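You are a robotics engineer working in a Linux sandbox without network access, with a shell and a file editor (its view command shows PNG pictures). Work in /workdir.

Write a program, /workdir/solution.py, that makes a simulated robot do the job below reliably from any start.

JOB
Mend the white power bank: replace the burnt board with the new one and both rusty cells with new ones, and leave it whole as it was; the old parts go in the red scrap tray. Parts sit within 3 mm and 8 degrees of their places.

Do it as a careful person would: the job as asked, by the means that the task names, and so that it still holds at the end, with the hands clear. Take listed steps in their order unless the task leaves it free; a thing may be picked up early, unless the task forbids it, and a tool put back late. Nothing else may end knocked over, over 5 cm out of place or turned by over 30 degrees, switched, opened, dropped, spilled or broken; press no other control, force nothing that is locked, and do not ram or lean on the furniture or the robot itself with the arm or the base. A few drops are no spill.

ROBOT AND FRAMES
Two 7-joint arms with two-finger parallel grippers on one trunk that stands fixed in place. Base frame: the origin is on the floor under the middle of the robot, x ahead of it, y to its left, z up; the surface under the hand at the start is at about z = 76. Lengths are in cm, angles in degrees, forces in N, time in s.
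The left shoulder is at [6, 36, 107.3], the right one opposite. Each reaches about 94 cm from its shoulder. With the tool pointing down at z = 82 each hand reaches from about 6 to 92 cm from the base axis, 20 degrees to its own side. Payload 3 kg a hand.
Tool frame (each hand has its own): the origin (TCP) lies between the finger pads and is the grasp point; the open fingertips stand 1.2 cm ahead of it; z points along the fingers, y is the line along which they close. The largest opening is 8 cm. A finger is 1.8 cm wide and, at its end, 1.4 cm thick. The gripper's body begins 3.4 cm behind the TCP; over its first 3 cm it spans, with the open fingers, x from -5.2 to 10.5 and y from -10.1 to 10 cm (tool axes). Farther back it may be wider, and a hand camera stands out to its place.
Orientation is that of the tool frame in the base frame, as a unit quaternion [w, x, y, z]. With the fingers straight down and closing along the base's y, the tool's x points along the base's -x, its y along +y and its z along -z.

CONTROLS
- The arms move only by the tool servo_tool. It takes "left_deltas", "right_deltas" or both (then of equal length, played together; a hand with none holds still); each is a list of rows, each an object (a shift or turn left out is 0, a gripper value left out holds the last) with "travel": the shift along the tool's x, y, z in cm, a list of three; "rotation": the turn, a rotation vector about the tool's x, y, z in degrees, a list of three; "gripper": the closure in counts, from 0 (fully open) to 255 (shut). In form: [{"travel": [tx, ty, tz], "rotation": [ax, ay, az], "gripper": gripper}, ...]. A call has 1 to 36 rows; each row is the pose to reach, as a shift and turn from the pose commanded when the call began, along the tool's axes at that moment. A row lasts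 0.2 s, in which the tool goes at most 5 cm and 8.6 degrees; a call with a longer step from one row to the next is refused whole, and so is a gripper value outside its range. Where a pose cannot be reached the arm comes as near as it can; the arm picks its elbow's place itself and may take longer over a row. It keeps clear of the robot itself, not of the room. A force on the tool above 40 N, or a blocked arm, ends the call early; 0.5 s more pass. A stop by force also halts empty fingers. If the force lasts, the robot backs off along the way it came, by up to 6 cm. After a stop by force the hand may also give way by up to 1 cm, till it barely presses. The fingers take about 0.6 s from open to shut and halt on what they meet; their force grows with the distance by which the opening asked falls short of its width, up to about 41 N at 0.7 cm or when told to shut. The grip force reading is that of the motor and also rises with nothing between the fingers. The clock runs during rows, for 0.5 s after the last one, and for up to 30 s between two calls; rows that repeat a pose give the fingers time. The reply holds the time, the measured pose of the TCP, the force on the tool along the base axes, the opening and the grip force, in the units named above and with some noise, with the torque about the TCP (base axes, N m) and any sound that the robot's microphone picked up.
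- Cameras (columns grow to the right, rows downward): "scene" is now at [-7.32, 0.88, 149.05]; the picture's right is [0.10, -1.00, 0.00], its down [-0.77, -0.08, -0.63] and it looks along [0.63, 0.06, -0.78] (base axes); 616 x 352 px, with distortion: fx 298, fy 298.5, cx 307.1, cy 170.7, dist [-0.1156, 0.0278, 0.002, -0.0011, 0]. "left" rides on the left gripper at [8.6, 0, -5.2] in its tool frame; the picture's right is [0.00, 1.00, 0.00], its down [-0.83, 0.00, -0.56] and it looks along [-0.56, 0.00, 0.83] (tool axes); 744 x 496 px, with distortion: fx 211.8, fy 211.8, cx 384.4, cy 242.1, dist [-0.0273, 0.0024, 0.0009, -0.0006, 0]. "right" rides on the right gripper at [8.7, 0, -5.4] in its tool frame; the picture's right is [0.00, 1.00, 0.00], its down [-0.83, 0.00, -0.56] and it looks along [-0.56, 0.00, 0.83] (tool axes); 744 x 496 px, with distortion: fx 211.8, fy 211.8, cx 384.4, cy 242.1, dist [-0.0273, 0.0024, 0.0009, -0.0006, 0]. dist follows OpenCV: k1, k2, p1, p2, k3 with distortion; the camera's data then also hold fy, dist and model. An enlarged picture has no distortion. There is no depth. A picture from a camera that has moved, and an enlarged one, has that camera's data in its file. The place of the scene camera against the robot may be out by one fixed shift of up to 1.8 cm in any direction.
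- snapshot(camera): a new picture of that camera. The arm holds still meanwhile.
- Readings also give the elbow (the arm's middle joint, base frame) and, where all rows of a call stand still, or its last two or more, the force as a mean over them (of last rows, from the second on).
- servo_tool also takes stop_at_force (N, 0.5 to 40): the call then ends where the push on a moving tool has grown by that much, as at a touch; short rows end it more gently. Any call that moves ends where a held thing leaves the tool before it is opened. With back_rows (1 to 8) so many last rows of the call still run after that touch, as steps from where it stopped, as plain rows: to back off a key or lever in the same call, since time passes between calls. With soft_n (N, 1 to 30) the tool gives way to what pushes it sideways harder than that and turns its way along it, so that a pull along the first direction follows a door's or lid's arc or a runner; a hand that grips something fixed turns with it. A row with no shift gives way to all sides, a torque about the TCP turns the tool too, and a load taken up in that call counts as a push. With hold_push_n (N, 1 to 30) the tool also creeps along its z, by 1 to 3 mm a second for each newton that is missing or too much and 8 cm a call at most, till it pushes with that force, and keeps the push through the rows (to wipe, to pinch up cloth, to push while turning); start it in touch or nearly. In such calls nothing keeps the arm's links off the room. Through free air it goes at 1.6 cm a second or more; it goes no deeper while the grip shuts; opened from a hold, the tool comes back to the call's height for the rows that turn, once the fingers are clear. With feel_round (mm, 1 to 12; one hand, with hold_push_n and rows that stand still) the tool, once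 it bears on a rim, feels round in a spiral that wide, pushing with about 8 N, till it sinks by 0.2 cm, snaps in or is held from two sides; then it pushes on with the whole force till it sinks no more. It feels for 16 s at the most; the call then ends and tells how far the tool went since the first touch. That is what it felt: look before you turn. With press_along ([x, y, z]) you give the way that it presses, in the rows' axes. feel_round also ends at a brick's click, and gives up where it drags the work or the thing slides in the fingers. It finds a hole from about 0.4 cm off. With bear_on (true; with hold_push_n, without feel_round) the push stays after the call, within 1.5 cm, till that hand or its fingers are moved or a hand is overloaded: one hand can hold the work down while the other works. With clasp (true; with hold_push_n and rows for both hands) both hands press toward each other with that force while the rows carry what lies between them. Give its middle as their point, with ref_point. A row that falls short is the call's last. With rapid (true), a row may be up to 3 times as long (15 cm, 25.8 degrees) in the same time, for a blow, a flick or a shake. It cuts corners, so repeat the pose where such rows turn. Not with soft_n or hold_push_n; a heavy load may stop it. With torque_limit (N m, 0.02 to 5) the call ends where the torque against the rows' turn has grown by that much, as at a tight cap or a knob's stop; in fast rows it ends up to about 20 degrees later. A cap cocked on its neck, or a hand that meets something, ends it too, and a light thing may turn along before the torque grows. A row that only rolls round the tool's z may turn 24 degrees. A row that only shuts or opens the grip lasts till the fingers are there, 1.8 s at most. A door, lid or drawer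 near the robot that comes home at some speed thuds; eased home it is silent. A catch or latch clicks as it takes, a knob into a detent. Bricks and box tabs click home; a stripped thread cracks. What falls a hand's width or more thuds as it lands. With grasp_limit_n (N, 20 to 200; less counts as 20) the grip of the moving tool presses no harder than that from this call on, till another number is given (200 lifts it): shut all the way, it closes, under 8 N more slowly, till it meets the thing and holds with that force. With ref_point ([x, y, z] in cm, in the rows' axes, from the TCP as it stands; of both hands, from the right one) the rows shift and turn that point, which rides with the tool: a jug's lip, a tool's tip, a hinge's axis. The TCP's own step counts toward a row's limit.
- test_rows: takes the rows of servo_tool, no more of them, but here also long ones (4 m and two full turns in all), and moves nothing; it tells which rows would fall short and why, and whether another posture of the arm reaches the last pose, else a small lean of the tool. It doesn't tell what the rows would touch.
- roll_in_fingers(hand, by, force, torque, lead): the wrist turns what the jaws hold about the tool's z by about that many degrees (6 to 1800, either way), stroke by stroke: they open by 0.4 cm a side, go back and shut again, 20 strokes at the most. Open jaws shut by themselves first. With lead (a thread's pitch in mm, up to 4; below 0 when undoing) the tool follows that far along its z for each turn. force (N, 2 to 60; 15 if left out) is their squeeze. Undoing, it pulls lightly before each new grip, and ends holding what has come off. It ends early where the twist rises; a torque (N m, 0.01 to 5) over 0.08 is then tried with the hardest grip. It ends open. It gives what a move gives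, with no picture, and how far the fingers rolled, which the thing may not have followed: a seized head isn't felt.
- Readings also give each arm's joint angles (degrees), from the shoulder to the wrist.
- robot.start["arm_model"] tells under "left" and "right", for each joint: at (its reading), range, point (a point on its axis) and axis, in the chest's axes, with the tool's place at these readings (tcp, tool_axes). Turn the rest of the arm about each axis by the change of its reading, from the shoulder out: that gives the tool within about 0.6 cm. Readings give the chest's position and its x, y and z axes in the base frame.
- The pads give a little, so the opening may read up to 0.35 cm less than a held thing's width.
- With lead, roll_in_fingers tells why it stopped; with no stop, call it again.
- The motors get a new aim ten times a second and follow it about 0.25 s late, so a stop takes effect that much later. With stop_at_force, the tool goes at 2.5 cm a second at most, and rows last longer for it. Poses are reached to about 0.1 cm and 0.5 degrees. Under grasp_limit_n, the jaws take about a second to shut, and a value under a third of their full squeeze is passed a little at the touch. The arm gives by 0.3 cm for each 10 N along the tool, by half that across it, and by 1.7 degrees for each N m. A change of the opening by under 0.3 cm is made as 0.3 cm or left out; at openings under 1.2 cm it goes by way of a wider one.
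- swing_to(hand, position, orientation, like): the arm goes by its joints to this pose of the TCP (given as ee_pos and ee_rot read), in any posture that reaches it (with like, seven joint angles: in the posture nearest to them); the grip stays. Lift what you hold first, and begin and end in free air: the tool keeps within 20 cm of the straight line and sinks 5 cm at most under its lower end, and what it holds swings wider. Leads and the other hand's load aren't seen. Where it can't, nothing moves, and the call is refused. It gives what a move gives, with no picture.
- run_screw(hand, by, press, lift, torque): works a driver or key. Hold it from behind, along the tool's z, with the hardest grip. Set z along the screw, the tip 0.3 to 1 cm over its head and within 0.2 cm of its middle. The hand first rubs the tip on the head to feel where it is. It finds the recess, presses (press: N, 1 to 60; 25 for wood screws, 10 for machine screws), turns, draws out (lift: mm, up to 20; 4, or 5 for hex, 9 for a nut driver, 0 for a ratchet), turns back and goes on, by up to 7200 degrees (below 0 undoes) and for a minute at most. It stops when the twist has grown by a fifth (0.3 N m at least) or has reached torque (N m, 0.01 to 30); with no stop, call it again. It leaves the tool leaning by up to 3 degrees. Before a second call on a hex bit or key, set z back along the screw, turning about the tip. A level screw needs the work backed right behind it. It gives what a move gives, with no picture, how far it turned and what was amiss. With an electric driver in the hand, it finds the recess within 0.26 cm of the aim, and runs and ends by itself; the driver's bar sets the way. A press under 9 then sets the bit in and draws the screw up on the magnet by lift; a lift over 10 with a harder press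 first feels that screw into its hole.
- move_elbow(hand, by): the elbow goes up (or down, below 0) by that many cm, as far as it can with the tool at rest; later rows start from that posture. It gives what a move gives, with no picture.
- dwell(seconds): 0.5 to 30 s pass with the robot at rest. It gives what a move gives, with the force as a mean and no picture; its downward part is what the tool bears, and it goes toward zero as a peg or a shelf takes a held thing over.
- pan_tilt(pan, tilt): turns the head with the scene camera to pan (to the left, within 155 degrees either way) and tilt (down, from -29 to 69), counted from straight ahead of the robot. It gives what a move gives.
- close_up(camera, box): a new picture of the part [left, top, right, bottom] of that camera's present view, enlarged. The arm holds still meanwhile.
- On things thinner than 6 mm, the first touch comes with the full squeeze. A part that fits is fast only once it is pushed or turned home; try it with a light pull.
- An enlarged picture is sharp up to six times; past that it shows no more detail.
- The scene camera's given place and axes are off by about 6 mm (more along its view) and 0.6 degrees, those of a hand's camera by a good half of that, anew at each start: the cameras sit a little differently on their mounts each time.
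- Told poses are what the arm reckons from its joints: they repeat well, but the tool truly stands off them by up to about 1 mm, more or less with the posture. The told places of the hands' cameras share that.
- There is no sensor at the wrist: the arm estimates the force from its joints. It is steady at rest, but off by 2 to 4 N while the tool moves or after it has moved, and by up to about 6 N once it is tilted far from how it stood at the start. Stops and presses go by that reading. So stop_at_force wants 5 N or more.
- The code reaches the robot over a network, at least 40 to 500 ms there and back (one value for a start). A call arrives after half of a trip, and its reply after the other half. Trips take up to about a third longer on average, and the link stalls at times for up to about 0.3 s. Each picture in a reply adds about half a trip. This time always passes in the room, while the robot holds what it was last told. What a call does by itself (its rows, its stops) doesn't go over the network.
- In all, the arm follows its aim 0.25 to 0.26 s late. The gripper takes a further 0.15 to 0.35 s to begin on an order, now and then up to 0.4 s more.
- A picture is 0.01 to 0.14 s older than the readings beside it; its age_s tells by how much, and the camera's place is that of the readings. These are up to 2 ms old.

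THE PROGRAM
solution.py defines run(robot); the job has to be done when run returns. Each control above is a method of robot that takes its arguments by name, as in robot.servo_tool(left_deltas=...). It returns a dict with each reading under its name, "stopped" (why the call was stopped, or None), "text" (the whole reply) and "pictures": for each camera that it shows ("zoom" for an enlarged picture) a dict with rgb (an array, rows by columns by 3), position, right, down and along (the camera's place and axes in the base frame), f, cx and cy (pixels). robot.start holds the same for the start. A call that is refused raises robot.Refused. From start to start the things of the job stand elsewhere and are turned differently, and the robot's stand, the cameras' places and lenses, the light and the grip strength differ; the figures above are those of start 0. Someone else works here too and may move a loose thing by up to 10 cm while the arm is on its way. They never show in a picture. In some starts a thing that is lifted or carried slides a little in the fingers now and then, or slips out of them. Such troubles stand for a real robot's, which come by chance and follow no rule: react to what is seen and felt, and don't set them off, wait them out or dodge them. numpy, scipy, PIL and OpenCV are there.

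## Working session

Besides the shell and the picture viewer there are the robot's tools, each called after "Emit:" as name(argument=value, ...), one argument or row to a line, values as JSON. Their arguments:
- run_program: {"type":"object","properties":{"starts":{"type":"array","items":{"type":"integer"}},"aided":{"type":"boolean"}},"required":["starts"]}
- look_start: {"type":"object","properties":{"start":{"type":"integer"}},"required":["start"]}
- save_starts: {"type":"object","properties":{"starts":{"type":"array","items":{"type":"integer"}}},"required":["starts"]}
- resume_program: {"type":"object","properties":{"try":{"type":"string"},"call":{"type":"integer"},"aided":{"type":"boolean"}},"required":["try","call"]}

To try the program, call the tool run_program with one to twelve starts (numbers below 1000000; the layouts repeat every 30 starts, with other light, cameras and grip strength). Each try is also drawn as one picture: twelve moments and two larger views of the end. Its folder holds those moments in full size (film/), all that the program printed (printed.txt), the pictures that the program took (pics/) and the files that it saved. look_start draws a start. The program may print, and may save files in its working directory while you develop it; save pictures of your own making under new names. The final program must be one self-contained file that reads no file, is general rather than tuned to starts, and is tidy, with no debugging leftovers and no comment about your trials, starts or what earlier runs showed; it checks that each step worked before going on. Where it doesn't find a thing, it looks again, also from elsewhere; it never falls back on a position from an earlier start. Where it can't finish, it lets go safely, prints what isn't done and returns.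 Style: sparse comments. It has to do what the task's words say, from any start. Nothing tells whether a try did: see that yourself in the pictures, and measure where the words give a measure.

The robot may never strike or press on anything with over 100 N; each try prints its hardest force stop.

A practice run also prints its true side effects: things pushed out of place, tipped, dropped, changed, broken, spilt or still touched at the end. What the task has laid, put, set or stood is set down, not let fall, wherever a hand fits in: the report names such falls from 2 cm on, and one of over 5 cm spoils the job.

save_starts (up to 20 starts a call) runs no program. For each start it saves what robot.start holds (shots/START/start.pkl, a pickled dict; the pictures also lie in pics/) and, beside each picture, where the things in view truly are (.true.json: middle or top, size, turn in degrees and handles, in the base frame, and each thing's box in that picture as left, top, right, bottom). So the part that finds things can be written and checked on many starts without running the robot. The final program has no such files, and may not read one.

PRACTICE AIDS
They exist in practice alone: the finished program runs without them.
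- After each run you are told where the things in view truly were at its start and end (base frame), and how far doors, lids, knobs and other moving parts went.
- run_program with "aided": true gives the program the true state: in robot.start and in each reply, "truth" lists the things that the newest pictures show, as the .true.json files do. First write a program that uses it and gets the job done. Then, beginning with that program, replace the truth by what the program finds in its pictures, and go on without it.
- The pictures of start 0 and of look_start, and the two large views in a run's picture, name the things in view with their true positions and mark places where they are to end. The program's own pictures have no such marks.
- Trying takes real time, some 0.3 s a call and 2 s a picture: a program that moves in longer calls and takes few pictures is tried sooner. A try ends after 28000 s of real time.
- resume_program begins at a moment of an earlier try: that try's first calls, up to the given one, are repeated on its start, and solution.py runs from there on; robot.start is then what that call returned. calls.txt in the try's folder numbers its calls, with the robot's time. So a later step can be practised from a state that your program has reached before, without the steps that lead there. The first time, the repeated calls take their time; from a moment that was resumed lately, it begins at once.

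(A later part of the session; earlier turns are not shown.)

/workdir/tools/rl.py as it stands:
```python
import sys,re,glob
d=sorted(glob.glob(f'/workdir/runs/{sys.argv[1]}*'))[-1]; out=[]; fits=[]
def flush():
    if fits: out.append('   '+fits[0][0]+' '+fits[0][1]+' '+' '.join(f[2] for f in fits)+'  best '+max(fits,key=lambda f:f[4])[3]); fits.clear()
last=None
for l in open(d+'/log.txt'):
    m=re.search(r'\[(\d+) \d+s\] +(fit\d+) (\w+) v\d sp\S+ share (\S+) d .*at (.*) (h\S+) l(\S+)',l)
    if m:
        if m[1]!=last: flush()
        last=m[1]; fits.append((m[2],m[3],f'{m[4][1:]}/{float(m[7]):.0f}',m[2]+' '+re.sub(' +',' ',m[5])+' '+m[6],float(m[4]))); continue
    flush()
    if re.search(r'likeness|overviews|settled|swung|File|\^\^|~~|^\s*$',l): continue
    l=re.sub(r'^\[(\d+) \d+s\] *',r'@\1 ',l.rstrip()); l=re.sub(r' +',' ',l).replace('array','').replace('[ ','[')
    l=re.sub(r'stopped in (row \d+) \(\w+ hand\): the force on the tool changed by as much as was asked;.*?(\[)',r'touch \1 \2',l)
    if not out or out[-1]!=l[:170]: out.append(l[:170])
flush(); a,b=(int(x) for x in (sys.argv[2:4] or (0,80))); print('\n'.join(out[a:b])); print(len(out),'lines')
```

```bash
cd /workdir && sed -n 1,380p dev/p6_job.py
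```

```text
# ---------------------------------------------------------------- the job

SURVEY = ((-7, 30), (4, 24), (-3, 16), (8, 11), (-8, 5), (2, -1))
SHARE = 0.45  # of a model's edges that a picture has to show
CRUISE = BENCH + 8.7
SAG = 2.2  # room under a load for it to slide in the fingers


def upright(T, point):
    """T stood straight about one of its points."""
    return pose(apply(T, point)) @ turn(z=heading(T)) @ pose(-np.asarray(point, float))


def level_with(T, other):
    return raised(T, other[2, 3] - T[2, 3])


def off_floor(G, most, floor=BENCH):
    """Tool poses raised a little where the fingers would touch what lies under them."""
    return pose((floor + 0.2 - apply(G, TIPS)[..., 2].min(-1, keepdims=True)).clip(0, most) * (0, 0, 1)) @ G


def gripping(T, grip, floor=BENCH):
    G = T @ grip.pose @ turn(x=grip.roll)
    return off_floor(pose(G[..., :3, 3], (turn(z=grip.skew) @ G)[..., :3, :3]), 0.9, floor)


def squared(hold, grip):
    """The flat pads centre what they hold, and straighten it unless it is held by its ends."""
    return twist(untwist(hold @ grip.pose) * [1, 0, 1, grip.endwise, 1, grip.endwise]) @ inv(grip.pose)


def apart(A, B, length, angle):
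    v = untwist(inv(A) @ B)
    return norm(v[:3]) > length or norm(v[3:]) > angle


class Job:
    def __init__(self, robot):
        self.robot = robot
        self.arms = [Arm(robot, side) for side in ('right', 'left')]
        self.arm = self.bench = self.old_traces = None
        self.bank = Thing('power bank', BANK, 'mounted', shift())
        self.shell = Thing('shell', SHELL, 'mounted', shift(z=SHELL_SEAT))
        self.burnt = Thing('burnt board', BURNT, 'mounted', shift(z=BOARD_SEAT))
        self.spacer = Thing('spacer', SPACER, 'mounted', shift(z=SPACER_SEAT))
        self.slots = [Thing('cell', CELL, 'mounted', shift(x, 0, CELL_SEAT)) for x in SLOTS]
        self.tray = Thing('scrap tray', TRAY)
        self.cells = [Thing('new cell', CELL) for _ in range(2)]
        self.board = Thing('new board', BOARD, seat=self.burnt.seat)
        self.things = [self.bank, self.shell, self.burnt, self.spacer, *self.slots, self.tray, *self.cells, self.board]
        self.rusty, self.first_views, self.felt, self.litter = [], [], [], np.zeros((0, 3))

    def others(self, *without):
        return [thing for thing in self.things if thing.T is not None and thing not in without]

    def at_bank(self, thing):
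        return norm(thing.centre[:2] - self.bank.T[:2, 3]) < 4.5

    def heights(self, *without):
        P = [thing.points for thing in self.others(*without)] + self.felt
        if self.tray.T is not None:
            P.append(apply(self.tray.T, self.litter))
        return self.bench.heights(np.concatenate(P))

    # ------------------------------------------------------------ moving about

    def use(self, arm):
        for other in self.arms:
            if other.wound or other is not arm and other.miss(other.rest) > 1:
                self.arm = other
                self.hover(other.rest)
                other.unwind()
        self.arm = arm

    def hover(self, T, above=0.0):
        """Travels to a place over T, high enough to clear everything on the way."""
        arm = self.arm
        T, lift = raised(T, above), BENCH
        if self.bench:
            tops, bodies = self.heights(arm.load)[-1] + 0.7, [(hand(arm.width), 0)]
            floor = CRUISE if norm((T - arm.aim)[:2, 3]) > 7 else BENCH
            if arm.load:
                bodies.append((apply(arm.hold, arm.load.kind.skin), SAG))
            for step, (P, sag) in itertools.product([arm.aim, *arm.path([arm.aim, T], 1.5, 8)], bodies):
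                Q = apply(step, P)
                lift = max(lift, step[2, 3] + ((tops[self.bench.cells(Q)] + sag).clip(floor) - Q[:, 2]).max())
        ends = [raised(end, max(0, min(lift, 108) - end[2, 3])) for end in (arm.aim, T)]
        if arm.elbow[2] < 112:
            arm.read(self.robot.move_elbow(hand=arm.side, by=10))
        if not all(arm.miss(end) < 0.3 or arm.go(end) for end in ends):
            self.check_grip()
            easy = tool_pose(48, 12 * arm.sign, 102, spin=arm.middle / 2)
            arm.go(level_with(arm.aim, easy))
            if not arm.go(easy, level_with(T, easy), ends[1]):
                self.check_grip()
                raise Setback()

    def stand_over(self, point, height, spin):
        """Brings the hand to where its camera looks down on the point."""
        T = tool_pose(*point[:2], point[2] + height, spin=spin)
        self.hover(self.arm.within_reach(T @ shift(x=height / 5 - 7.5), 68))

    def ranked(self, arm, poses, costs, P, heights):
        """Yields the cost and number of the tool poses that are free, the cheapest first."""
        costs, waiting = costs + arm.strain(poses), []
        for k in np.argsort(costs)[:np.isfinite(costs).sum()]:
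            while waiting and waiting[0][0] <= costs[k]:
                yield heapq.heappop(waiting)
            cost = costs[k] + self.bench.crowding(heights, apply(poses[k], P))
            if np.isfinite(cost):
                heapq.heappush(waiting, (cost, k))
        yield from sorted(waiting)

    def reachable(self, poses, ranked, before=()):
        """The number of the first of the ranked poses that the arm can get to."""
        failed = []
        for _, k in ranked:
            if all(apart(poses[k], T, 8, 25) for T in failed):
                if self.arm.reaches(*before, raised(poses[k], 10), poses[k]):
                    return k
                failed.append(poses[k])
            if len(failed) == 4:
                break
        return None

    # ------------------------------------------------------------ finding things

    def find_bank(self):
        views = [View(picture) for picture in self.robot.start['pictures'].values()]
        for pan, tilt in ((0, 50), (25, 45), (-25, 45), (0, 62), (None, None)):
            score, self.bank.T = find(BANK, views, grid(np.arange(25., 90), np.arange(-45., 45), (0,)), loose=False)
            if score > 0.8:
                return
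            if pan is None:
                raise Trouble('the power bank is not to be seen')
            self.use(None)
            self.robot.pan_tilt(pan=pan, tilt=tilt)
            views = [View(self.robot.snapshot(camera='scene')['pictures']['scene'])]

    def overviews(self, jitter):
        views, middle = [], self.bench.middle if self.bench else self.bank.T[:2, 3]
        for arm in sorted(self.arms, key=lambda arm: arm is not self.arm):
            self.use(arm)
            if not arm.load and arm.width < 7.5:
                arm.jaws(8)
            for k, (dx, dy) in enumerate(SURVEY):
                x, y = middle + [dx + arm.sign, dy * arm.sign] + random.uniform(-jitter, jitter, 2)
                self.hover(arm.within_reach(tool_pose(x, y, 104 + 3 * (k % 2)), 66))
                views.append(arm.overview())
        self.use(next((arm for arm in self.arms if arm.load), self.arm))
        return views

    def masked(self, thing, look, views):
        """The views without the other things; a part out of the bank can only be where the bench has changed."""
        shapes = []
        for other in self.others(thing):
            bears = (other is self.tray or other.state == 'mounted') and other.kind.colour is not thing.kind.colour
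            for P in (apply(other.T, solid.corners) for solid in other.kind.solids if not solid.mark):
                shapes.append((P, P[:, 2].max() if bears else 1000))
        shapes.sort(key=lambda shape: shape[0][:, 2].max())
        earlier = () if look in (TRAY, CELL, BOARD) else self.first_views
        return [view.without(shapes, earlier, look is RUSTY) for view in views]

    def places(self, thing):
        """Where a loose thing may be: on the bench, on something low, or on the vice and the bank."""
        xy = self.bench.places[self.bench.distance(self.bench.top).ravel() < 4][::3]
        if thing.kind in (BURNT, RUSTY) and self.tray.T is not None:
            xy = xy[(abs((xy - self.tray.T[:2, 3]) @ self.tray.T[:2, :2]) > (7, 5.5)).any(1)]
        near = xy[norm(xy - self.bank.T[:2, 3]) < 8]
        heights = (0,) if thing is self.tray else np.arange(0, 12, 0.8)
        return np.concatenate([np.insert(xy if height < 2 else near, 2, height, 1) for height in heights])

    def spot(self, thing, views, before, bar):
        looks = (BOARD, BOARD_BACK) if thing.fallen and thing.kind is BOARD else (thing.kind,)
        finds = [find(look, self.masked(thing, look, views), self.places(thing), look is not TRAY) for look in looks]
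        score, T = max(finds, key=lambda pair: pair[0])
        if score > bar:
            turned = before is not None and lean(T) < 45 and T[:3, 0] @ before[:3, 0] < 0
            thing.T = T @ turn(z=180 * turned)
            thing.rough = thing.fallen or thing.kind is BOARD or lean(T) > 6

    def survey(self, lost=None):
        """Looks over the whole bench with both hands, and finds the loose things that are not where they were."""
        views, loose = [], [thing for thing in self.things if thing.state == 'loose']
        before = [thing.T for thing in loose]
        for jitter, bar in ((0, 0.95), (4, 0.8), (0, 0.7), (7, 0.6)):
            newest = self.overviews(jitter)
            views = views[-len(newest):] + newest
            if not self.bench:
                self.bench, self.first_views = Bench(self.bank.T[:2, 3]), newest
                near = [*self.bank.T[:2, 3], 0] + grid((-1, 0, 1), (-1, 0, 1), (0,))
                self.bank.T = find(BANK, views, near, loose=False)[1]
                self.shell.T = self.bank.T @ self.shell.seat
            for thing in loose:
                if thing is lost or thing.T is None or likeness(thing.kind, newest, thing.T[None])[0] < 0.7:
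                    thing.T = None
            for thing, T in zip(loose, before):
                if thing.T is None:
                    self.spot(thing, views, T, bar)
            missing = [thing.name for thing in loose if thing.T is None]
            if not missing:
                self.bench.chart(newest, self.others(self.arm.load))
                for view in newest:
                    view.masks.clear()
                return
        raise Trouble(f'the {missing[0]} is not to be found')

    def blockers(self, thing):
        return [other.body for other in self.others(thing) if other.state != 'loose']

    def refit(self, thing, views, spread, scales=(1, 2)):
        """Fits a thing's model to the views; returns the share of its edges that they show, 0 if too few."""
        best, step = SHARE, None
        for scale in scales:
            T, share = fit_pose(views, thing.kind.solids, thing.T, thing.centre, np.multiply(spread, scale),
                                self.blockers(thing), thing.T)
            if share > best:
                best, step = share + 0.03, T @ inv(thing.T)
            if best > 0.75:
                break
        for other in self.others():
            if step is not None and (other is thing or thing is self.bank and other.state == 'mounted'):
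                other.T = step @ other.T
        return 0 if step is None else best

    def sight_bank(self, part):
        """Takes the bank's place anew, as this arm in this posture sees it."""
        view = self.arm.look(np.r_[apply(self.bank.T, hoop(5.3, 3.3, (3.2,))), part.points], 5)
        if not self.refit(self.bank, [view], (0.1, 0.1, 0.05, 0.1, 0.1, 0.3), (1, 3)):
            raise Lost(self.bank)
        return view

    def overlook_bank(self):
        """A view of the bank from across its row of cells."""
        if not (self.arm and self.arm.load):
            self.use(min(self.arms, key=lambda arm: arm.span(self.bank.T @ shift(z=20) @ DOWN)))
        self.hover(tool_pose(*self.bank.T[:2, 3], 96, spin=heading(self.bank.T) % 180 - 90 + self.arm.middle / 3))
        view = self.arm.look(np.r_[self.bank.points, apply(self.bank.T @ self.shell.seat, SHELL.skin)])
        if not self.refit(self.bank, [view], (0.5, 0.5, 0.1, 0.1, 0.1, 2)):
            raise Trouble('the vice is not to be seen')
        return view

    def examine(self, thing, grip):
        """Finds a loose thing's exact pose from straight above and from over the grip; returns the views."""
        arm, views = self.arm, []
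        for back in (6, 0):
            G = gripping(thing.T, grip, thing.floor)
            self.hover(arm.within_reach(pose(-back * G[:3, 0] * [1, 1, 0]) @ raised(G, 4), 69))
            views.append(arm.look(thing.points, 25))
            share = self.refit(thing, views, (0.4, 0.4, 0.4, 4, 4, 4), (1, 0.5, 1, 2))
        if thing.fallen and thing.rough and thing.kind.flat:
            thing.T, share = way_up(thing, views, self.blockers(thing))
        if share < SHARE:
            raise Lost(thing)
        return views

    def choices(self, thing):
        """The poses of a thing that look alike and count alike."""
        T = thing.T
        if thing.kind.spins is ROUND and lean(T) > 45:
            T = T @ turn(z=np.degrees(np.arctan2(T[2, 1], T[2, 0])))
        if thing.state == 'mounted':
            return T @ np.array([turn(z=spin) for spin in thing.kind.spins if spin % 180 == 0])
        return T @ np.array([turn(z=spin) for spin in thing.kind.spins])

    def orient(self, thing):
        """Takes a close look, and tells a board's ends by its traces and a lying cell's by its button."""
        poses = self.choices(thing)
        options = [(cost, arm, grip, T) for arm in self.arms for grip in thing.kind.grips
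                   for cost, T in zip(arm.strain(gripping(poses, grip)) + 2 * grip.cost, poses)]
        _, arm, grip, thing.T = min(options, key=lambda option: option[0])
        self.use(arm)
        views = self.examine(thing, grip)
        if thing.kind is BOARD and lean(thing.T) < 60:
            if self.old_traces is None:
                return
            if sum(agreement(self.old_traces, traces(view, thing.T)) for view in views) < 0:
                thing.T = thing.T @ turn(z=180)
        elif thing.kind is CELL and lean(thing.T) > 45 and not self.button_up(thing, views[1]):
            thing.T = thing.T @ shift(z=6.39) @ turn(y=180)
        thing.rough = False

    def button_up(self, thing, view):
        near = apply(inv(thing.T), view.T[:3, 3])[2] > 3.2
        ring = shade([view], green, apply(thing.T, hoop(0.6, 0.6, (6.39 * near,)))).mean()
        return (ring > 0.5) == near

    def sight_tray(self):
        """Takes the tray's place anew; returns the view."""
        tray = self.tray
        tray.T = shift(*tray.T[:2, 3], BENCH) @ turn(z=heading(tray.T))
        view = self.arm.look(tray.points, 20)
        if not self.refit(tray, [view], (0.4, 0.4, 0.03, 0.1, 0.1, 2)):
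            raise Lost(tray)
        return view

    def check_tray(self):
        """Maps what lies in the tray; returns by how many square centimetres that has grown."""
        self.stand_over(self.tray.centre, 14, self.arm.stance(self.arm.aim)[5])
        view = self.sight_tray()
        P = grid(np.arange(-25, 26) / 4, np.arange(-19, 20) / 4, (TRAY_FLOOR + 0.8,))
        floor = view.read(view.mask(redness), apply(self.tray.T, P).reshape(51, 39, 3))
        taken = floor < 0.3 * np.nanpercentile(floor, 70)
        before, self.litter = len(self.litter), P[ndimage.binary_opening(taken, np.ones((3, 3))).ravel()] + (0, 0, 1.1)
        return (len(self.litter) - before) / 16

    # ------------------------------------------------------------ places to put things

    def spots(self, thing, rest=UPRIGHT):
        """Bare places on the bench, away from the work that is still to be done."""
        bench, middle, heights = self.bench, self.bank.T[:2, 3], self.heights(thing)
        tops = heights[-1]
        room = bench.distance(~ndimage.binary_closing(bench.bare, iterations=5) | (tops > BENCH + 0.5))
        tall = bench.distance(tops > BENCH + 4)
        v = grid(middle[0] + range(-20, 12, 2), middle[1] + range(-36, 37, 2), (0,), (0,), (0,), range(0, 360, 30))
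        poses = resting(thing.kind, rest, v)
        cells = bench.cells(apply(poses, thing.kind.skin[::7]))
        room, tall = room[cells].min(0), tall[cells].min(0)
        costs = norm(v[:, :2] - middle) / 20 + (4 - room).clip(0) / 2 + (9 - tall).clip(0) / 3
        for other in self.others(thing):
            if other.state == 'loose':
                costs += ((20 if other is self.tray else 16) - norm(v[:, :2] - other.centre[:2])).clip(0) / 3
        if thing.kind.spins is not ROUND:
            costs += (wrap(v[:, 5] - heading(self.bank.T)) / 60) ** 2
        poses, costs = poses[room > 1.2], costs[room > 1.2]
        if rest is LYING:
            takes = gripping(poses, RIGHTING)
            costs += np.minimum(*[arm.strain(takes) for arm in self.arms])
            costs += [bench.crowding(heights, apply(G, RIGHTING.hand)) for G in takes]
        return poses, costs

    def scrap_spots(self, thing):
        """Places in the tray, best along a wall; a cell may be let go with one end a little raised."""
        rests, headings = [(turn(x=roll), 0) for roll in (0, 180, *both(90))], range(0, 360, 90)
        if thing.kind is RUSTY:
            rests = [(turn(y=side * (90 - slope)), slope / 10) for side in (-1, 1) for slope in (0, 12, 22, 30)]
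            headings = range(0, 360, 15)
        v = grid(np.arange(-4.9, 5, 0.7), np.arange(-3.4, 3.5, 0.85), (TRAY_FLOOR,), (0,), (0,), headings)
        tray = shift(*self.tray.T[:2, 3]) @ turn(z=heading(self.tray.T))
        gaps = self.bench.distance(np.isfinite(self.bench.stack(apply(self.tray.T, self.litter))))
        poses, costs = [], []
        for rest, cost in rests:
            T = resting(thing.kind, rest, v)
            P = apply(T, thing.kind.skin[::5])
            inside = (abs(P[..., :2]) < (6, 4.5)).all((1, 2))
            T, P = tray @ T[inside], P[inside]
            gap = gaps[self.bench.cells(apply(tray, P))].min(0)
            T[gap < 0.3, 2, 3] += 1.9
            poses.append(T)
            central = (3.5 - norm(P[..., :2]).min(1)).clip(0)
            costs.append(cost + 1.5 * central + 3 * (1.2 - gap).clip(0) + 12 * (gap < 0.3))
        return np.concatenate(poses), np.concatenate(costs)

    def seats(self, thing):
        poses = [self.bank.T @ thing.seat @ turn(z=spin) for spin in thing.kind.spins if spin % 180 == 0]
        return np.array(poses), np.zeros(len(poses))

    # ------------------------------------------------------------ picking up

    def plan(self, thing, goals):
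        """The best arm and grip for taking a thing to one of the goals."""
        spun, (poses, costs), heights = self.choices(thing), goals(thing), self.heights(thing)
        floor, in_bank = thing.floor, self.at_bank(thing) and lean(thing.T) < 20
        seating, options = goals == self.seats, []
        for arm, grip in itertools.product(self.arms, thing.kind.grips):
            if seating and not grip.exact:
                continue
            takes = gripping(spun, grip, floor)
            take = list(self.ranked(arm, takes, 0, PALM if in_bank else grip.hand, heights))
            if take:
                k = take[0][1]
                puts = off_floor(poses @ inv(squared(inv(takes[k]) @ spun[k], grip)), 0.3)
                put = list(itertools.islice(self.ranked(arm, puts, costs, PALM if seating else grip.hand, heights), 40))
                if put:
                    cost = grip.cost + take[0][0] + put[0][0] + 0.5 * (arm is not self.arm)
                    options.append((cost, arm, grip, takes, take, puts, put))
        for _, arm, grip, takes, take, puts, put in sorted(options, key=lambda option: option[0])[:8]:
```

```bash
cd /workdir && sed -n 381,760p dev/p6_job.py; cat dev/redo.py
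```

```text
            self.use(arm)
            k = self.reachable(takes, take)
            if k is not None and self.reachable(puts, put, [raised(takes[k], 10)]) is not None:
                thing.T = spun[k]
                return grip
        return None

    def pick(self, thing, grip):
        arm = self.arm
        arm.jaws(grip.opening)
        if thing.state == 'mounted':
            self.hover(gripping(thing.T, grip), 4)
            self.sight_bank(thing)
        else:
            self.examine(thing, grip)
        if lean(thing.T) < 2.5:
            thing.T = upright(thing.T, grip.pose[:3, 3])
        G = gripping(thing.T, grip, thing.floor)
        self.hover(G, 4)
        if not self.descend(G):
            self.felt.append(apply(arm.at, grid((0,), both(grip.opening / 2 + 1), (1.1,))))
            arm.go(raised(G, 4), pace=1)
            raise Lost(thing)
        if arm.miss(G) > 0.12:
            arm.settle(G)
        arm.jaws(0)
        if abs(arm.width - grip.width) > 0.1 + 0.08 * grip.width:
            arm.jaws(grip.opening)
            arm.go(raised(G, 4), pace=1)
            raise Lost(thing)
        arm.hold = arm.first_hold = squared(inv(arm.at) @ thing.T, grip)
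        arm.load, arm.grip, arm.secure, thing.state, self.felt = thing, grip, True, 'held', []
        arm.go(raised(arm.aim, 1 + thing.kind.entry if self.at_bank(thing) else 1.5), pace=0.5)
        self.check_grip()

    def check_grip(self):
        arm = self.arm
        if arm.load and arm.width < arm.grip.width / 2:
            arm.load.fallen = True
            raise Lost(self.let_go())

    def check_hold(self, view):
        """Measures how the load, if there is one, sits in the fingers; True if it has not moved there."""
        arm, thing, before = self.arm, self.arm.load, self.arm.hold
        if not thing:
            return True
        self.check_grip()
        guesses = [(0, 0, (0.05, 0.03, 0.05, 0.2, 0.5, 0.3)), (0, 0, (0.4, 0.03, 0.5, 0.2, 6, 0.3))]
        guesses += [(slide, swing, (0.4, 0.05, 0.4, 3, 7, 8 if arm.grip.endwise else 1))
                    for swing in (0, *both(14, 28, 45)) for slide in (0.7, 1.4, 2.1, 0)]
        best, found = 0.42, None
        for k, (slide, swing, spread) in enumerate(guesses):
            T = arm.at @ squared(inv(arm.at) @ raised(arm.at @ turn(y=swing) @ before, -slide), arm.grip)
            for _ in range(1 + (k > 1)):
                T, share = fit_pose([view], thing.kind.solids, T, arm.at[:3, 3], spread, self.blockers(thing), arm.at)
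            if share > best + 0.08:
                best, found = share, T
            if k and best > 0.6:
                break
        if found is not None:
            thing.T, arm.hold = found, inv(arm.at) @ found
        arm.secure = found is not None and not apart(inv(arm.hold), inv(arm.first_hold), 1, 12)
        return not apart(inv(before), inv(arm.hold), 0.3, 3)

    def let_go(self):
        arm, thing = self.arm, self.arm.load
        arm.load, thing.state = None, 'loose'
        arm.jaws(arm.grip.opening)
        return thing

    def take(self, thing, goals):
        """Picks a thing up as the goals need it; else moves it or a neighbour to a better place and returns False."""
        if self.arm.load is thing:
            return True
        if thing.rough:
            self.orient(thing)
        grip = self.plan(thing, goals)
        if grip:
            self.pick(thing, grip)
            return True
        loose = [other for other in self.others(thing, self.tray) if other.state == 'loose']
        for other in sorted([thing, *loose], key=lambda other: norm(other.centre - thing.centre)):
            if norm(other.centre - thing.centre) < 14 and self.move_aside(other):
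                return False
        if not self.felt:
            raise Trouble(f'there is no way to take the {thing.name}')
        self.felt = []
        return False

    def move_aside(self, thing):
        if thing.rough:
            self.orient(thing)
        rests = thing.kind.rests
        if thing.kind.flat and lean(thing.T) > 60:
            rests = [*TOPPLING, turn(x=np.degrees(np.arctan2(*thing.T[2, 1:3])))]
        for rest in rests:
            goals = functools.partial(self.spots, rest=rest)
            grip = self.plan(thing, goals)
            if grip:
                self.pick(thing, grip)
                if not self.lay(thing, goals):
                    raise Trouble(f'there is no room for the {thing.name}')
                return True
        return False

    # ------------------------------------------------------------ putting down

    def choose(self, thing, goals):
        arm = self.arm
        poses, costs = goals(thing)
        puts, P = off_floor(poses @ inv(arm.hold), 0.5), PALM if goals == self.seats else arm.grip.hand
        for _ in range(2):
            k = self.reachable(puts, self.ranked(arm, puts, costs, P, self.heights(thing)))
            if k is not None:
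                return poses[k]
            self.hover(arm.rest)
            arm.unwind()
        return None

    def descend(self, G):
        """A touch is believed only if it is felt again at a slow pace."""
        return self.arm.go(G, touch=7) or self.arm.go(G, pace=0.2, touch=7)

    def lower(self, G, slow):
        """Goes down till the load touches; returns how far over G that was."""
        arm = self.arm
        there = raised(arm.aim, G[2, 3] - arm.at[2, 3])
        if arm.at[2, 3] < G[2, 3] + slow or self.descend(raised(there, slow)):
            arm.go(raised(there, -0.4), pace=0.1, touch=6)
        self.check_grip()
        return arm.at[2, 3] - G[2, 3]

    def lay(self, thing, goals):
        arm, scrapping = self.arm, goals == self.scrap_spots
        self.hover(arm.aim)
        self.check_hold(arm.look(thing.points, 25))
        for _ in range(4):
            goal = self.choose(thing, goals)
            if goal is None:
                return False
            self.hover(goal @ inv(arm.hold), 3)
            if scrapping:
                before = self.tray.T
                self.sight_tray()
                if apart(before, self.tray.T, 0.6, 2):
                    self.check_tray()
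                    continue
            if not self.check_hold(arm.look(thing.points, 25)):
                continue
            G = goal @ inv(arm.hold)
            arm.go(level_with(G, arm.at))
            short = self.lower(G, 0.6)
            if short < 0.5 or short < 2.5 and not (self.check_hold(arm.look(thing.points, 25)) and arm.secure):
                self.let_go()
                arm.go(raised(arm.aim, 4), pace=1)
                if scrapping:
                    self.write_off(thing)
                elif not self.refit(thing, [arm.look(thing.points, 25)], (0.2, 0.2, 0.1, 1, 1, 2)):
                    raise Lost(thing)
                return True
            arm.go(raised(arm.aim, 3), pace=1)
            self.survey()
        return False

    def write_off(self, thing):
        T, thing.T, thing.state = thing.T, None, 'scrapped'
        if self.check_tray() < 3:
            thing.T, thing.state = T, 'loose'
            raise Lost(thing)

    def line_up(self, thing, seat):
        """The tool pose that puts the load into its seat; None if the load has just slid."""
        view = self.sight_bank(thing)
        if not (self.check_hold(view) and self.arm.secure):
            return None
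        goal = self.bank.T @ seat
        if thing is self.board:
            self.refit(self.spacer, [view], (0.06, 0.06, 0.02, 0.2, 0.2, 0.4))
        if thing in (self.board, self.shell):
            goal[:2] = upright(self.spacer.T, (0, 0, 0.9))[:2]
        return goal @ inv(self.arm.hold)

    def insert(self, thing, goal):
        """Brings the load down from over its seat; True if it went all the way in."""
        arm, entry, seat = self.arm, thing.kind.entry, inv(self.bank.T) @ goal
        G = self.line_up(thing, seat)
        for height in (entry + 1, entry + 0.6):
            if G is not None:
                arm.go(level_with(G, arm.at))
                self.descend(raised(G, height))
                G = self.line_up(thing, seat)
        if G is None or arm.at[2, 3] > G[2, 3] + entry + 1:
            return False
        arm.settle(level_with(G, arm.at))
        slack = 0.5 if thing is self.shell else 0.2
        if self.lower(G, entry + 0.3) > slack:
            if not self.check_hold(arm.look(thing.points, 25)):
                return False
            arm.servo([row(np.zeros(6))] * 3, hold_push_n=10, feel_round=3)
            self.check_grip()
        return arm.at[2, 3] - G[2, 3] < slack

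    def seat(self, thing):
        """Puts a held part into the bank; one that is held badly is laid aside to be gripped anew."""
        arm = self.arm
        goal = self.choose(thing, self.seats) if arm.secure else None
        if goal is None:
            self.lay(thing, self.spots)
            return False
        self.hover(goal @ inv(arm.hold), thing.kind.entry + 1)
        if not self.insert(thing, goal):
            inside = max(goal[2, 3] + thing.kind.entry - thing.T[2, 3], 0)
            arm.go(raised(arm.aim, inside + 1.5), pace=0.5)
            return False
        self.let_go()
        thing.state = 'mounted'
        arm.go(raised(arm.aim, 4), pace=1)
        if not self.find_at_seat(thing, self.sight_bank(thing)):
            raise Lost(thing)
        return thing.state == 'mounted'

    def find_at_seat(self, thing, view):
        """Whether the view shows the part at its seat; it counts as mounted only if it sits right."""
        before = thing.T
        thing.T = seat = min(self.seats(thing)[0], key=lambda T: norm(untwist(inv(T) @ before)))
        core = thing.kind.core
        top = apply(seat, core[core[:, 2] == core[:, 2].max()])
        there = (shade([view], thing.kind.colour, top).mean() > 0.3
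                 and self.refit(thing, [view], (0.1, 0.1, 0.06, 0.5, 0.5, 1)))
        thing.state = 'mounted' if there and not apart(seat, thing.T, 0.3, 4) else 'loose'
        if not there:
            thing.T = before
        return there

    # ------------------------------------------------------------ the steps

    def recover(self, thing):
        """Looks for a thing in its seat, in the tray if it is scrap, and then all over the bench."""
        if thing is self.bank or self.at_bank(thing):
            view = self.overlook_bank()
            if thing is self.bank or thing.seat is not None and self.find_at_seat(thing, view):
                return
        if thing.kind in (BURNT, RUSTY) and self.check_tray() >= 3:
            thing.state, thing.T = 'scrapped', None
        else:
            self.survey(thing)

    def persist(self, attempt):
        lost = []
        for _ in range(12):
            try:
                while lost:
                    self.recover(lost[-1])
                    lost.pop()
                if attempt():
                    return
            except Setback as setback:
                lost += [thing for thing in setback.args if thing not in lost]
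        raise Trouble('the step went wrong again and again')

    def park(self, thing):
        if thing.state == 'loose' and not self.at_bank(thing):
            return True
        return self.take(thing, self.spots) and self.lay(thing, self.spots)

    def scrap(self, thing):
        if thing.state != 'scrapped' and self.take(thing, self.scrap_spots) and not self.lay(thing, self.scrap_spots):
            self.lay(thing, self.spots)
        return thing.state == 'scrapped'

    def mount(self, thing):
        return thing.state == 'mounted' or self.take(thing, self.seats) and self.seat(thing)

    def prepare(self):
        for arm in self.arms:
            if not any(arm.find_camera() for _ in range(2)):
                raise Trouble(f'the {arm.side} camera does not show the fingers')
        self.find_bank()
        self.survey()
        self.persist(lambda: self.check_tray() is not None)
        self.overlook_bank()
        for thing in self.things:
            if thing.state == 'mounted':
                thing.T = self.bank.T @ thing.seat
        return True

    def study_board(self):
        self.stand_over(self.burnt.centre, 4, heading(self.bank.T) % 180 - 90)
        views = [self.arm.look(self.burnt.points, 25)]
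        if not self.refit(self.burnt, views, (0.15, 0.15, 0.05, 0.3, 0.3, 1)):
            raise Lost(self.bank)
        self.old_traces = traces(views[0], self.burnt.T)
        return True

    def sort_cells(self):
        views = []
        for spin in (0, self.arm.middle / 3, self.arm.middle):
            self.stand_over(apply(self.bank.T, (0, 0, 9.2)), 8, spin)
            views.append(self.arm.look(np.concatenate([cell.points for cell in self.slots]), 20))
            fresh = [shade(views, green, apply(cell.T, hoop(0.62, 0.62, (6.39,)))).mean() for cell in self.slots]
            order = np.argsort(fresh)
            if fresh[order[2]] > fresh[order[1]] + 0.4:
                self.rusty = [self.slots[k] for k in sorted(order[:2])]
                for old, new in zip(self.rusty, self.cells):
                    old.name, old.kind, new.seat = 'rusty cell', RUSTY, old.seat
                return True
        raise Trouble('the rusty cells cannot be told from the good ones')

    def press_shell(self):
        arm = self.arm
        arm.jaws(0)
        for force in (25, 30):
            top = tool_pose(*apply(self.bank.T, (0, 0, SHELL_SEAT + 7.69 + 1.22)), spin=arm.stance(arm.aim)[5])
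            self.hover(top, 2)
            self.lower(top, 1)
            arm.servo([row(np.zeros(6))] * 10, hold_push_n=force)
            snapped, proud = 'snap' in arm.text, arm.at[2, 3] - top[2, 3]
            arm.go(raised(top, 4), pace=1)
            if snapped:
                return True
        if proud > 0.15:
            raise Trouble('the shell does not snap home')
        return True

    def clear_hands(self):
        self.use(None)
        return True

    def steps(self):
        return [('finding the parts', self.prepare),
                ('taking the shell off', lambda: self.park(self.shell)),
                ('looking at the burnt board', self.study_board),
                ('scrapping the burnt board', lambda: self.scrap(self.burnt)),
                ('taking the spacer off', lambda: self.park(self.spacer)),
                ('finding the rusty cells', self.sort_cells),
                ('scrapping the first rusty cell', lambda: self.scrap(self.rusty[0])),
                ('scrapping the second rusty cell', lambda: self.scrap(self.rusty[1])),
                ('fitting the first new cell', lambda: self.mount(self.cells[0])),
                ('fitting the second new cell', lambda: self.mount(self.cells[1])),
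                ('putting the spacer back', lambda: self.mount(self.spacer)),
                ('fitting the new board', lambda: self.mount(self.board)),
                ('putting the shell back', lambda: self.mount(self.shell)),
                ('pressing the shell home', self.press_shell),
                ('clearing the hands', self.clear_hands)]

    def give_up(self):
        """Sets down what a hand holds and takes both hands clear."""
        for arm in self.arms:
            self.arm = arm
                if arm.load and not self.lay(arm.load, self.spots):
                    self.lay(arm.load, functools.partial(self.spots, rest=arm.load.kind.rests[-1]))
                if arm.load:
                    self.lower(raised(arm.at, BENCH - arm.load.points[:, 2].min()), 1)
                    self.let_go()
            self.clear_hands()


def run(robot):
    job = Job(robot)
    steps = job.steps()
    for done, (_, step) in enumerate(steps):
        try:
            job.persist(step)
        except Exception as problem:
            job.give_up()
            print(f'Stopped: {problem}. Not done: ' + ', '.join(name for name, _ in steps[done:-1]) + '.')
            return
    print('The power bank is mended and the old parts are in the scrap tray.')

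def run(robot):
    _S['f'] = open('log.txt', 'w'); r = _Robot(robot)
    r.start = {**robot.start, 'pictures': {s: robot.snapshot(camera=s)['pictures'][s] for s in ('left', 'right')}}
    job = Job(r); _restore(job, pickle.load(open(f'/workdir/runs/{RESUME[0]}/state{RESUME[1]:02d}.pkl', 'rb')))
    names = RESUME[2].split()
    for t in job.things:
        if t.T is not None and t.centre[2] < 70: t.T, t.state = None, 'scrapped'
    if RESUME[1] < 30:
        for name in names:
            t = getattr(job, name); t.fallen = True; t.T = shift(x=-30) @ upright(t.T, t.kind.middle)
        job.survey()
    for k, name in enumerate(names):
        thing = getattr(job, name); LOG('STEP 1', name, 'state', 30 + k); pickle.dump(_state(job), open(f'state{30 + k}.pkl', 'wb'))
        def attempt():
            if thing is job.burnt: return job.scrap(thing)
            return job.take(thing, job.seats) and job.lay(thing, job.spots)
        try: job.persist(attempt); LOG('DONE', name)
        except Exception: LOG('Trouble:', traceback.format_exc()[-600:]); job.give_up()
    job.use(None); LOG('END')
```

```bash
cd /workdir && cat dev/t25.py; cat dev/off3.py; ls runs/039_start181 | head -30; cat dev/dbg.py | head -120
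```

```text
exec(open('/workdir/dev/off3.py').read())
job=loadjob('037_start200','viewstate1'); V=loadviews('037_start200',1); th=job.board; th.T=None
M=job.masked(th,BOARD_BACK,V)
c=np.array([51.6,13.5,78.4])
P=job.places(th); s=shade(M,green,P+(0,0,76.14),2); print(len(P),(s>0.3).sum(),((s>0.3)&(norm(P[:,:2]-c[:2])<5)).sum())
near=P[norm(P[:,:2]-c[:2])<5]
for k in range(3):
    sc,T=find(BOARD_BACK,M,P); print(sc,apply(T,BOARD.middle),heading(T),lean(T))
for name,VV in (('masked',M),('plain',V)):
    best=max((likeness(BOARD,VV,(shift(*c)@turn(z=-136)@turn(y=a)@turn(x=180+b)@pose(-BOARD.middle))[None])[0],a,b) for a in range(-45,46,3) for b in range(-30,31,5)); print(name,best)
    T=shift(*c)@turn(z=-136)@turn(y=best[1])@turn(x=180+best[2])@pose(-BOARD.middle)
    print([round(float(shade(VV,col,apply(T,p),2).mean()),2) for col,p,w in BOARD.probes])
print([(t.name,None if t.T is None else (t.centre.round(1),round(lean(t.T)))) for t in job.things if t.state=='loose'])
ims=[]
for v in V[:6]+V[9:12:2]:
    u=v.pixels(c).round().astype(int); m=v.mask(green)[u[1]-40:u[1]+40,u[0]-40:u[0]+40]
    print(v.rgb[u[1],u[0]],v.logs()[u[1],u[0]].round(2),v.mask(green)[u[1],u[0]])
    ims.append(np.hstack([crop(v,c,40,2,[(BOARD.solids,find(BOARD,M,near)[1])]),cv2.resize(np.dstack([np.nan_to_num(m)*255]*3).astype(np.uint8),None,fx=2,fy=2)]))
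sheet(ims,3)
import sys,json,glob,pickle,time,os
exec(open('/workdir/dev/off2.py').read())
KINDS={n:k for n,k in list(globals().items()) if isinstance(k,Kind)}
def sol(n): return KINDS[n].solids if isinstance(n,str) else fingers(n)
def unpack(p):
    return View({**p,'rgb':cv2.imdecode(p['jpg'],1)},p['T'],[(sol(n),t) for n,t in p['blockers']])
def rundir(r): return glob.glob(f'/workdir/runs/{r}')[0] if '_' in r else sorted(glob.glob(f'/workdir/runs/*_start{r}'))[-1]
def loadsurvey(r,k=1):
    V,corner,th=pickle.load(open(f'{rundir(r)}/survey{k}.pkl','rb'))
    return [unpack(p) for p in V],Bench(corner+Bench.STEP*np.array(Bench.SHAPE)/2),[Thing(n,KINDS[k],s,None,T) for n,k,T,s in th]
def loadfit(r,k):
    V,name,T,centre,spread,bl,axes,T1=pickle.load(open(f'{rundir(r)}/fit{k:03d}.pkl','rb'))
    return [unpack(p) for p in V],KINDS[name].solids,T,centre,spread,[(sol(n),t) for n,t in bl],axes,T1
def showmap(b,things=()):
    H=np.maximum(b.clutter,BENCH-1)
    im=cv2.applyColorMap(((H-BENCH+1)*15).clip(0,255).astype(np.uint8),cv2.COLORMAP_TURBO)
    im[b.bare&(H<BENCH)]=(60,80,100)
    for t in things: im[b.cells(t.points)]=255
    return im
class FakeRobot:
    Refused=ValueError
    def __init__(s):
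        s.start=pickle.load(open('/workdir/shots/0/start.pkl','rb'))
    def test_rows(s,**k): return {'text':''}
def loadjob(r,k):
    st=pickle.load(open(f'{rundir(r)}/'+(k if isinstance(k,str) else f'state{k:02d}')+'.pkl','rb')); job=Job(FakeRobot())
    for t,d in zip(job.things,st['things']): t.__dict__.update(d); t.kind=KINDS[d['kind']]
    job.bench=Bench.__new__(Bench); job.bench.__dict__.update(st['bench']); job.rusty=[job.slots[k] for k in st['rusty']]; job.litter,job.old_traces=st['litter'],st['traces']
    job.first_views=[unpack(p) for p in st['first']]
    for a,(m,tm,aim,lens) in zip(job.arms,st['arms']):
        a.mount,a.told_mount,a.aim,a.lens=m,tm,aim,lens; a.at=aim
        if a.side==st['arm']: job.arm=a
    def use(arm): job.arm=arm
    job.use=use
    return job
def loadviews(r,k): return [unpack(p) for p in pickle.load(open(f'{rundir(r)}/views{k}.pkl','rb'))]
def crop(v,c,h=60,sc=3,items=()):
    u=v.pixels(np.array(c,float)).round().astype(int).clip(-100,800); im=np.pad(draw(v,items,sc),((200*sc,200*sc),(200*sc,200*sc),(0,0)))
    return im[(u[1]+200-h)*sc:(u[1]+200+h)*sc,(u[0]+200-h)*sc:(u[0]+200+h)*sc]
calls.txt
film
film.png
log.txt
pics
printed.txt
solution.py
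views1.pkl
views2.pkl
views3.pkl
views4.pkl
viewstate1.pkl
viewstate2.pkl
viewstate3.pkl
viewstate4.pkl


# ================================================================ development wrapper
import pickle, time, os, traceback, glob
np.set_printoptions(precision=2, suppress=True, linewidth=220)
_S = {'n': 0, 'f': None, 't': 0, 'calls': 0, 'truth': {}, 't0': time.time()}
def LOG(*a):
    print(f"[{_S['calls']} {_S['t']:.0f}s]", *a, file=_S['f'], flush=True)
class _Robot:
    def __init__(self, r): self.r = r; self.start = r.start; self.Refused = r.Refused
    def __getattr__(self, k):
        f = getattr(self.r, k)
        def g(**kw):
            out = f(**kw); _S['calls'] += 1; _S['t'] = out.get('t', _S['t'])
            txt = out.get('text', '')
            heard = [l for l in txt.split('\n') if 'heard' in l or 'feel' in l or 'felt' in l]
            opts = {a: b for a, b in kw.items() if 'deltas' not in a}
            if k != 'test_rows' and (out.get('stopped') or heard or 'hold_push_n' in kw or k == 'move_elbow'):
                side = 'left' if 'left_deltas' in kw or kw.get('hand') == 'left' else 'right'
                LOG('   ', k, opts, 'STOP:', out.get('stopped'), heard, out.get(side + '_ee_pos'), 'F', out.get(side + '_force'), 'w', out.get(side + '_gripper_width'))
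            if k == 'test_rows' and 'fall short' in txt: LOG('    test_rows:', txt[:230].replace('\n', ' '))
            for s in ('left', 'right'):
                if s + '_elbow' in out and out[s + '_elbow'][2] < 112: LOG('    low elbow', s, out[s + '_elbow'])
            for s in ('left', 'right'):
                J = out.get(s + '_joint angles')
                if J is not None:
                    if k == 'swing_to' and kw['hand'] == s and (abs(_S.get(s, J)[2]) > 50 or out.get('stopped') or abs(J[2]) > 20): LOG('    swung', s, _S.get(s), '->', J, out.get('stopped'))
                    _S[s] = J; _S['top'] = np.maximum(_S.get('top', 0), np.abs(J))
            if k == 'servo_tool' and ('short' in txt or 'reach' in txt): LOG('    short:', [l[:260] for l in txt.split('\n') if 'short' in l or 'reach' in l])
            if 'truth' in out: _S['truth'] = out['truth']
            return out
        return g
def _draw(v, solids, T, blockers, text):
    im = v.rgb[:, :, ::-1].copy()
    P, _ = rims(v, solids, inv(v.T) @ T, blockers)
    for u in v.pixels(apply(T, P)): cv2.circle(im, (int(u[0] * 16), int(u[1] * 16)), 12, (255, 0, 255), -1, cv2.LINE_AA, 4)
    cv2.putText(im, text, (4, 14), 0, 0.5, (0, 255, 255), 1)
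    return im
_fit_pose = fit_pose
def fit_pose(views, solids, T, centre, spread, blockers=(), axes=np.eye(4)):
    T1, share = _fit_pose(views, solids, T, centre, spread, blockers, axes)
    F = pose(centre, axes[:3, :3]); _S['n'] += 1
    name = next((n for n, k in globals().items() if isinstance(k, Kind) and k.solids is solids), '?')
    LOG(f"    fit{_S['n']:03d} {name} v{len(views)} sp{spread[0]:.2f} share {share:.2f} d", untwist(inv(F) @ T1 @ inv(T) @ F), 'at', T1[:3, 3], f'h{heading(T1):.1f} l{lean(T1):.1f}')
    cv2.imwrite(f"fit{_S['n']:03d}.jpg", _draw(views[-1], solids, T1, blockers, f"{_S['n']} {name} {share:.2f}"), [1, 80])
    pickle.dump(([_pack(v) for v in views], name, T, centre, spread, [(_name(s), t) for s, t in blockers], axes, T1), open(f"fit{_S['n']:03d}.pkl", 'wb'))
    return T1, share
def _name(solids):
    return next((n for n, k in globals().items() if isinstance(k, Kind) and k.solids is solids), None) or -2 * solids[0].corners[:, 1].max()
def _pack(v):
    return dict(jpg=cv2.imencode('.jpg', v.rgb, [1, 97])[1], f=v.f, cx=v.centre[0], cy=v.centre[1], T=v.T, blockers=[(_name(s), t) for s, t in v.blockers])
_find = find
def find(kind, views, places, loose=True):
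    sc, T = _find(kind, views, places, loose)
    LOG('    find', next(n for n, k in globals().items() if k is kind), f'{sc:.2f}', None if T is None else (apply(T, kind.middle), f'h{heading(T):.0f} l{lean(T):.0f}'))
    return sc, T
def _wrap(cls, name, before=None, after=None):
    f = getattr(cls, name)
    def g(self, *a, **k):
        if before: before(self, *a, **k)
        try: r = f(self, *a, **k)
        except Lost as e:
            if not getattr(e, 'logged', 0): e.logged = 1; LOG('  LOST', e.args[0].name, 'in', name, 'line', traceback.extract_tb(e.__traceback__)[-1].lineno)
            raise
        if after: after(self, r, *a, **k)
        return r
    setattr(cls, name, g)
def _gd(g): return None if g is None else (untwist(inv(DOWN) @ g.pose)[[0, 2, 4, 5]], g.width, g.skew)
def _survey_saved(self, views, things):
    _S['sv'] = _S.get('sv', 0) + 1
    pickle.dump(([_pack(v) for v in views], self.corner, [(t.name, _name(t.kind.solids), t.T, t.state) for t in things]), open(f"survey{_S['sv']}.pkl", 'wb'))
_wrap(Bench, 'chart', _survey_saved)
_wrap(Job, 'plan', after=lambda s, r, t, *a: LOG('  plan', t.name, s.arm.side, _gd(r), None if r is None else s.arm.stance(gripping(t.T, r))))
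_wrap(Job, 'choose', after=lambda s, r, t, *a: LOG('  choose', None if r is None else (s.arm.stance(r @ inv(s.arm.hold)), f'lean {lean(r):.0f}')))
_wrap(Job, 'pick', after=lambda s, r, t, g: LOG('  picked', t.name, 'w', s.arm.width, 'hold', untwist(s.arm.hold @ g.pose)))
_wrap(Job, 'lower', after=lambda s, r, G, *a: LOG(f'  lower short {r:.2f}', untwist(inv(G) @ s.arm.at)))
_wrap(Job, 'check_hold', after=lambda s, r, v: s.arm.load and LOG('  hold', r, untwist(s.arm.hold @ s.arm.grip.pose), 'w', s.arm.width))
_wrap(Arm, 'settle', after=lambda s, r, T: LOG('  settled', untwist(inv(T) @ s.at)))
_wrap(Arm, 'find_camera', after=lambda s, r: LOG('  camera', r, untwist(inv(s.told_mount) @ s.mount)))
for _n in ('seat', 'lay', 'examine', 'hover', 'sight_bank'): _wrap(Job, _n)
_wrap(Job, 'check_tray', after=lambda s, r: LOG(f'  tray grown {r:.1f} total {len(s.litter) / 16:.1f}'))
_wrap(Job, 'find_at_seat', after=lambda s, r, t, v: LOG('  seated', r and t.state == 'mounted', r, untwist(inv(s.bank.T @ t.seat) @ t.T)))
_wrap(Job, 'recover', lambda s, t: LOG('  RECOVER', t.name, t.state))
_wrap(Job, 'sort_cells', after=lambda s, r: LOG('  rusty', [s.slots.index(c) for c in s.rusty]))
_wrap(Job, 'button_up', after=lambda s, r, t, v: LOG('  button_up', r, apply(inv(t.T), v.T[:3, 3])))
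_agreement = agreement
def agreement(a, b):
    r = _agreement(a, b); LOG(f'  traces agree {r:.2f}'); return r
_overviews = Job.overviews
def _ov(self, jitter):
    V = _overviews(self, jitter); _S['ov'] = _S.get('ov', 0) + 1
    pickle.dump([_pack(v) for v in V], open(f"views{_S['ov']}.pkl", 'wb')); pickle.dump(_state(self), open(f"viewstate{_S['ov']}.pkl", 'wb')) if self.bench else 0
    LOG('  overviews', _S['ov'])
    return V
Job.overviews = _ov
_likeness = likeness
def likeness(kind, views, poses):
    r = _likeness(kind, views, poses)
    if len(poses) == 1: LOG('    likeness', next(n for n, k in globals().items() if k is kind), r)
    return r
def _state(job):
    kinds = {k: n for n, k in globals().items() if isinstance(k, Kind)}
    return dict(things=[{**t.__dict__, 'kind': kinds[t.kind]} for t in job.things], bench=job.bench and job.bench.__dict__, rusty=[job.slots.index(c) for c in job.rusty], first=[_pack(v) for v in job.first_views], litter=job.litter, traces=job.old_traces,
                arm=job.arm and job.arm.side, arms=[(a.mount, a.told_mount, a.aim, {**a.lens, 'rgb': np.zeros(a.lens['rgb'].shape[:2], bool)}) for a in job.arms], calls=_S['calls'])
def _restore(job, st):
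    for t, d in zip(job.things, st['things']): t.__dict__.update(d); t.kind = globals()[d['kind']]; t.rough = d.get('rough', not d.get('oriented') or (t.T is not None and lean(t.T) > 6))
    job.bench = Bench.__new__(Bench); job.bench.__dict__.update(st['bench']); job.rusty = [job.slots[k] for k in st['rusty']]; job.litter, job.old_traces = st['litter'], st['traces']
    job.first_views = [View({**p, 'rgb': cv2.imdecode(p['jpg'], 1)}, p['T'], [(fingers(n), t) for n, t in p['blockers']]) for p in st['first']]
    for a, (m, tm, aim, lens) in zip(job.arms, st['arms']):
        a.mount, a.told_mount, a.aim, a.lens = m, tm, aim, lens
        if a.miss(a.aim) > 1: a.aim = a.at
        if a.side == st['arm']: job.arm = a
    _S['calls'] = st['calls']
_steps = Job.steps
def _logged_steps(job):
    first = 0
    if RESUME:
        first = RESUME[1]; _restore(job, pickle.load(open(f'/workdir/runs/{RESUME[0]}/state{first:02d}.pkl', 'rb')))
    def step(k, name, f):
        def g():
```

```bash
cd /workdir && cat dev/t16.py; python tools/rl.py 039 | tail -30
```

```text
exec(open('/workdir/dev/off3.py').read())
_find=find
def find(*a,**k):
    global LASTS
    r=_find(*a,**k); LASTS=r[0]; return r
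for d in sorted(glob.glob('/workdir/runs/02[46]_*'))[int(sys.argv[1])::2]:
    r=os.path.basename(d)
    j=loadjob(r,1); V,b,things=loadsurvey(r,1); out=[]
    loose=[t for t in j.things if t.state=='loose']; old=[t.T for t in loose]
    oldc=[t.centre for t in loose]
    for t in loose: t.T=None
    for t,T in zip(loose,old):
        j.spot(t,V,None,0.95)
        if t.T is None: out.append(f'{t.name} MISSING {LASTS:.2f}'); continue
        k=int(np.argmin([norm(t.centre-c) for c in oldc])); ax=2 if t.kind is CELL else 0
        out.append(f'{t.name[-5:]} {LASTS:.2f} d{norm(t.centre-oldc[k]):.2f} a{np.degrees(np.arccos(min(1,abs(t.T[:3,ax]@old[k][:3,ax])))):.0f} l{lean(t.T):.0f}/{lean(old[k]):.0f}')
    print(r,' | '.join(out),flush=True)
    for t,o in ((j.cells[0],j.board),(j.board,j.cells[0])):
        keep=t.T,o.T; c=o.centre; t.T=o.T=None
        s=_find(t.kind,j.masked(t,t.kind,V),[*c[:2],0]+grid(np.arange(-2,2.1,.5),np.arange(-2,2.1,.5),(0,.8,1.6)))[0]; t.T,o.T=keep
        print(f'      {o.name} as {t.name} {s:.2f}',end='')
    print()
@219 find SHELL 1.49 (([41.29, 5.81, 80.12]), 'h92 l1')
@219 find BURNT 1.06 (([48.16, -5.74, 76.68]), 'h-169 l1')
@219 find SPACER 1.42 (([53.04, 33.33, 78.43]), 'h-88 l19')
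@219 find BOARD 0.37 (([68.88, 13.71, 77.8 ]), 'h86 l12')
@219 find BOARD_BACK 0.03 (([48.25, 6.68, 80.67]), 'h1 l1')
@245 find BOARD 0.37 (([68.78, 13.61, 77.9 ]), 'h-92 l12')
@245 find BOARD_BACK 0.53 (([68.76, 11.81, 77.58]), 'h93 l4')
@271 find BOARD 0.37 (([71.77, 9.34, 77.65]), 'h-1 l0')
@271 find BOARD_BACK 0.53 (([68.74, 11.79, 77.64]), 'h93 l5')
@297 find BOARD 0.36 (([68.83, 13.7 , 77.82]), 'h87 l15')
@297 find BOARD_BACK 0.49 (([68.85, 11.88, 77.5 ]), 'h92 l4')
11 lines
```

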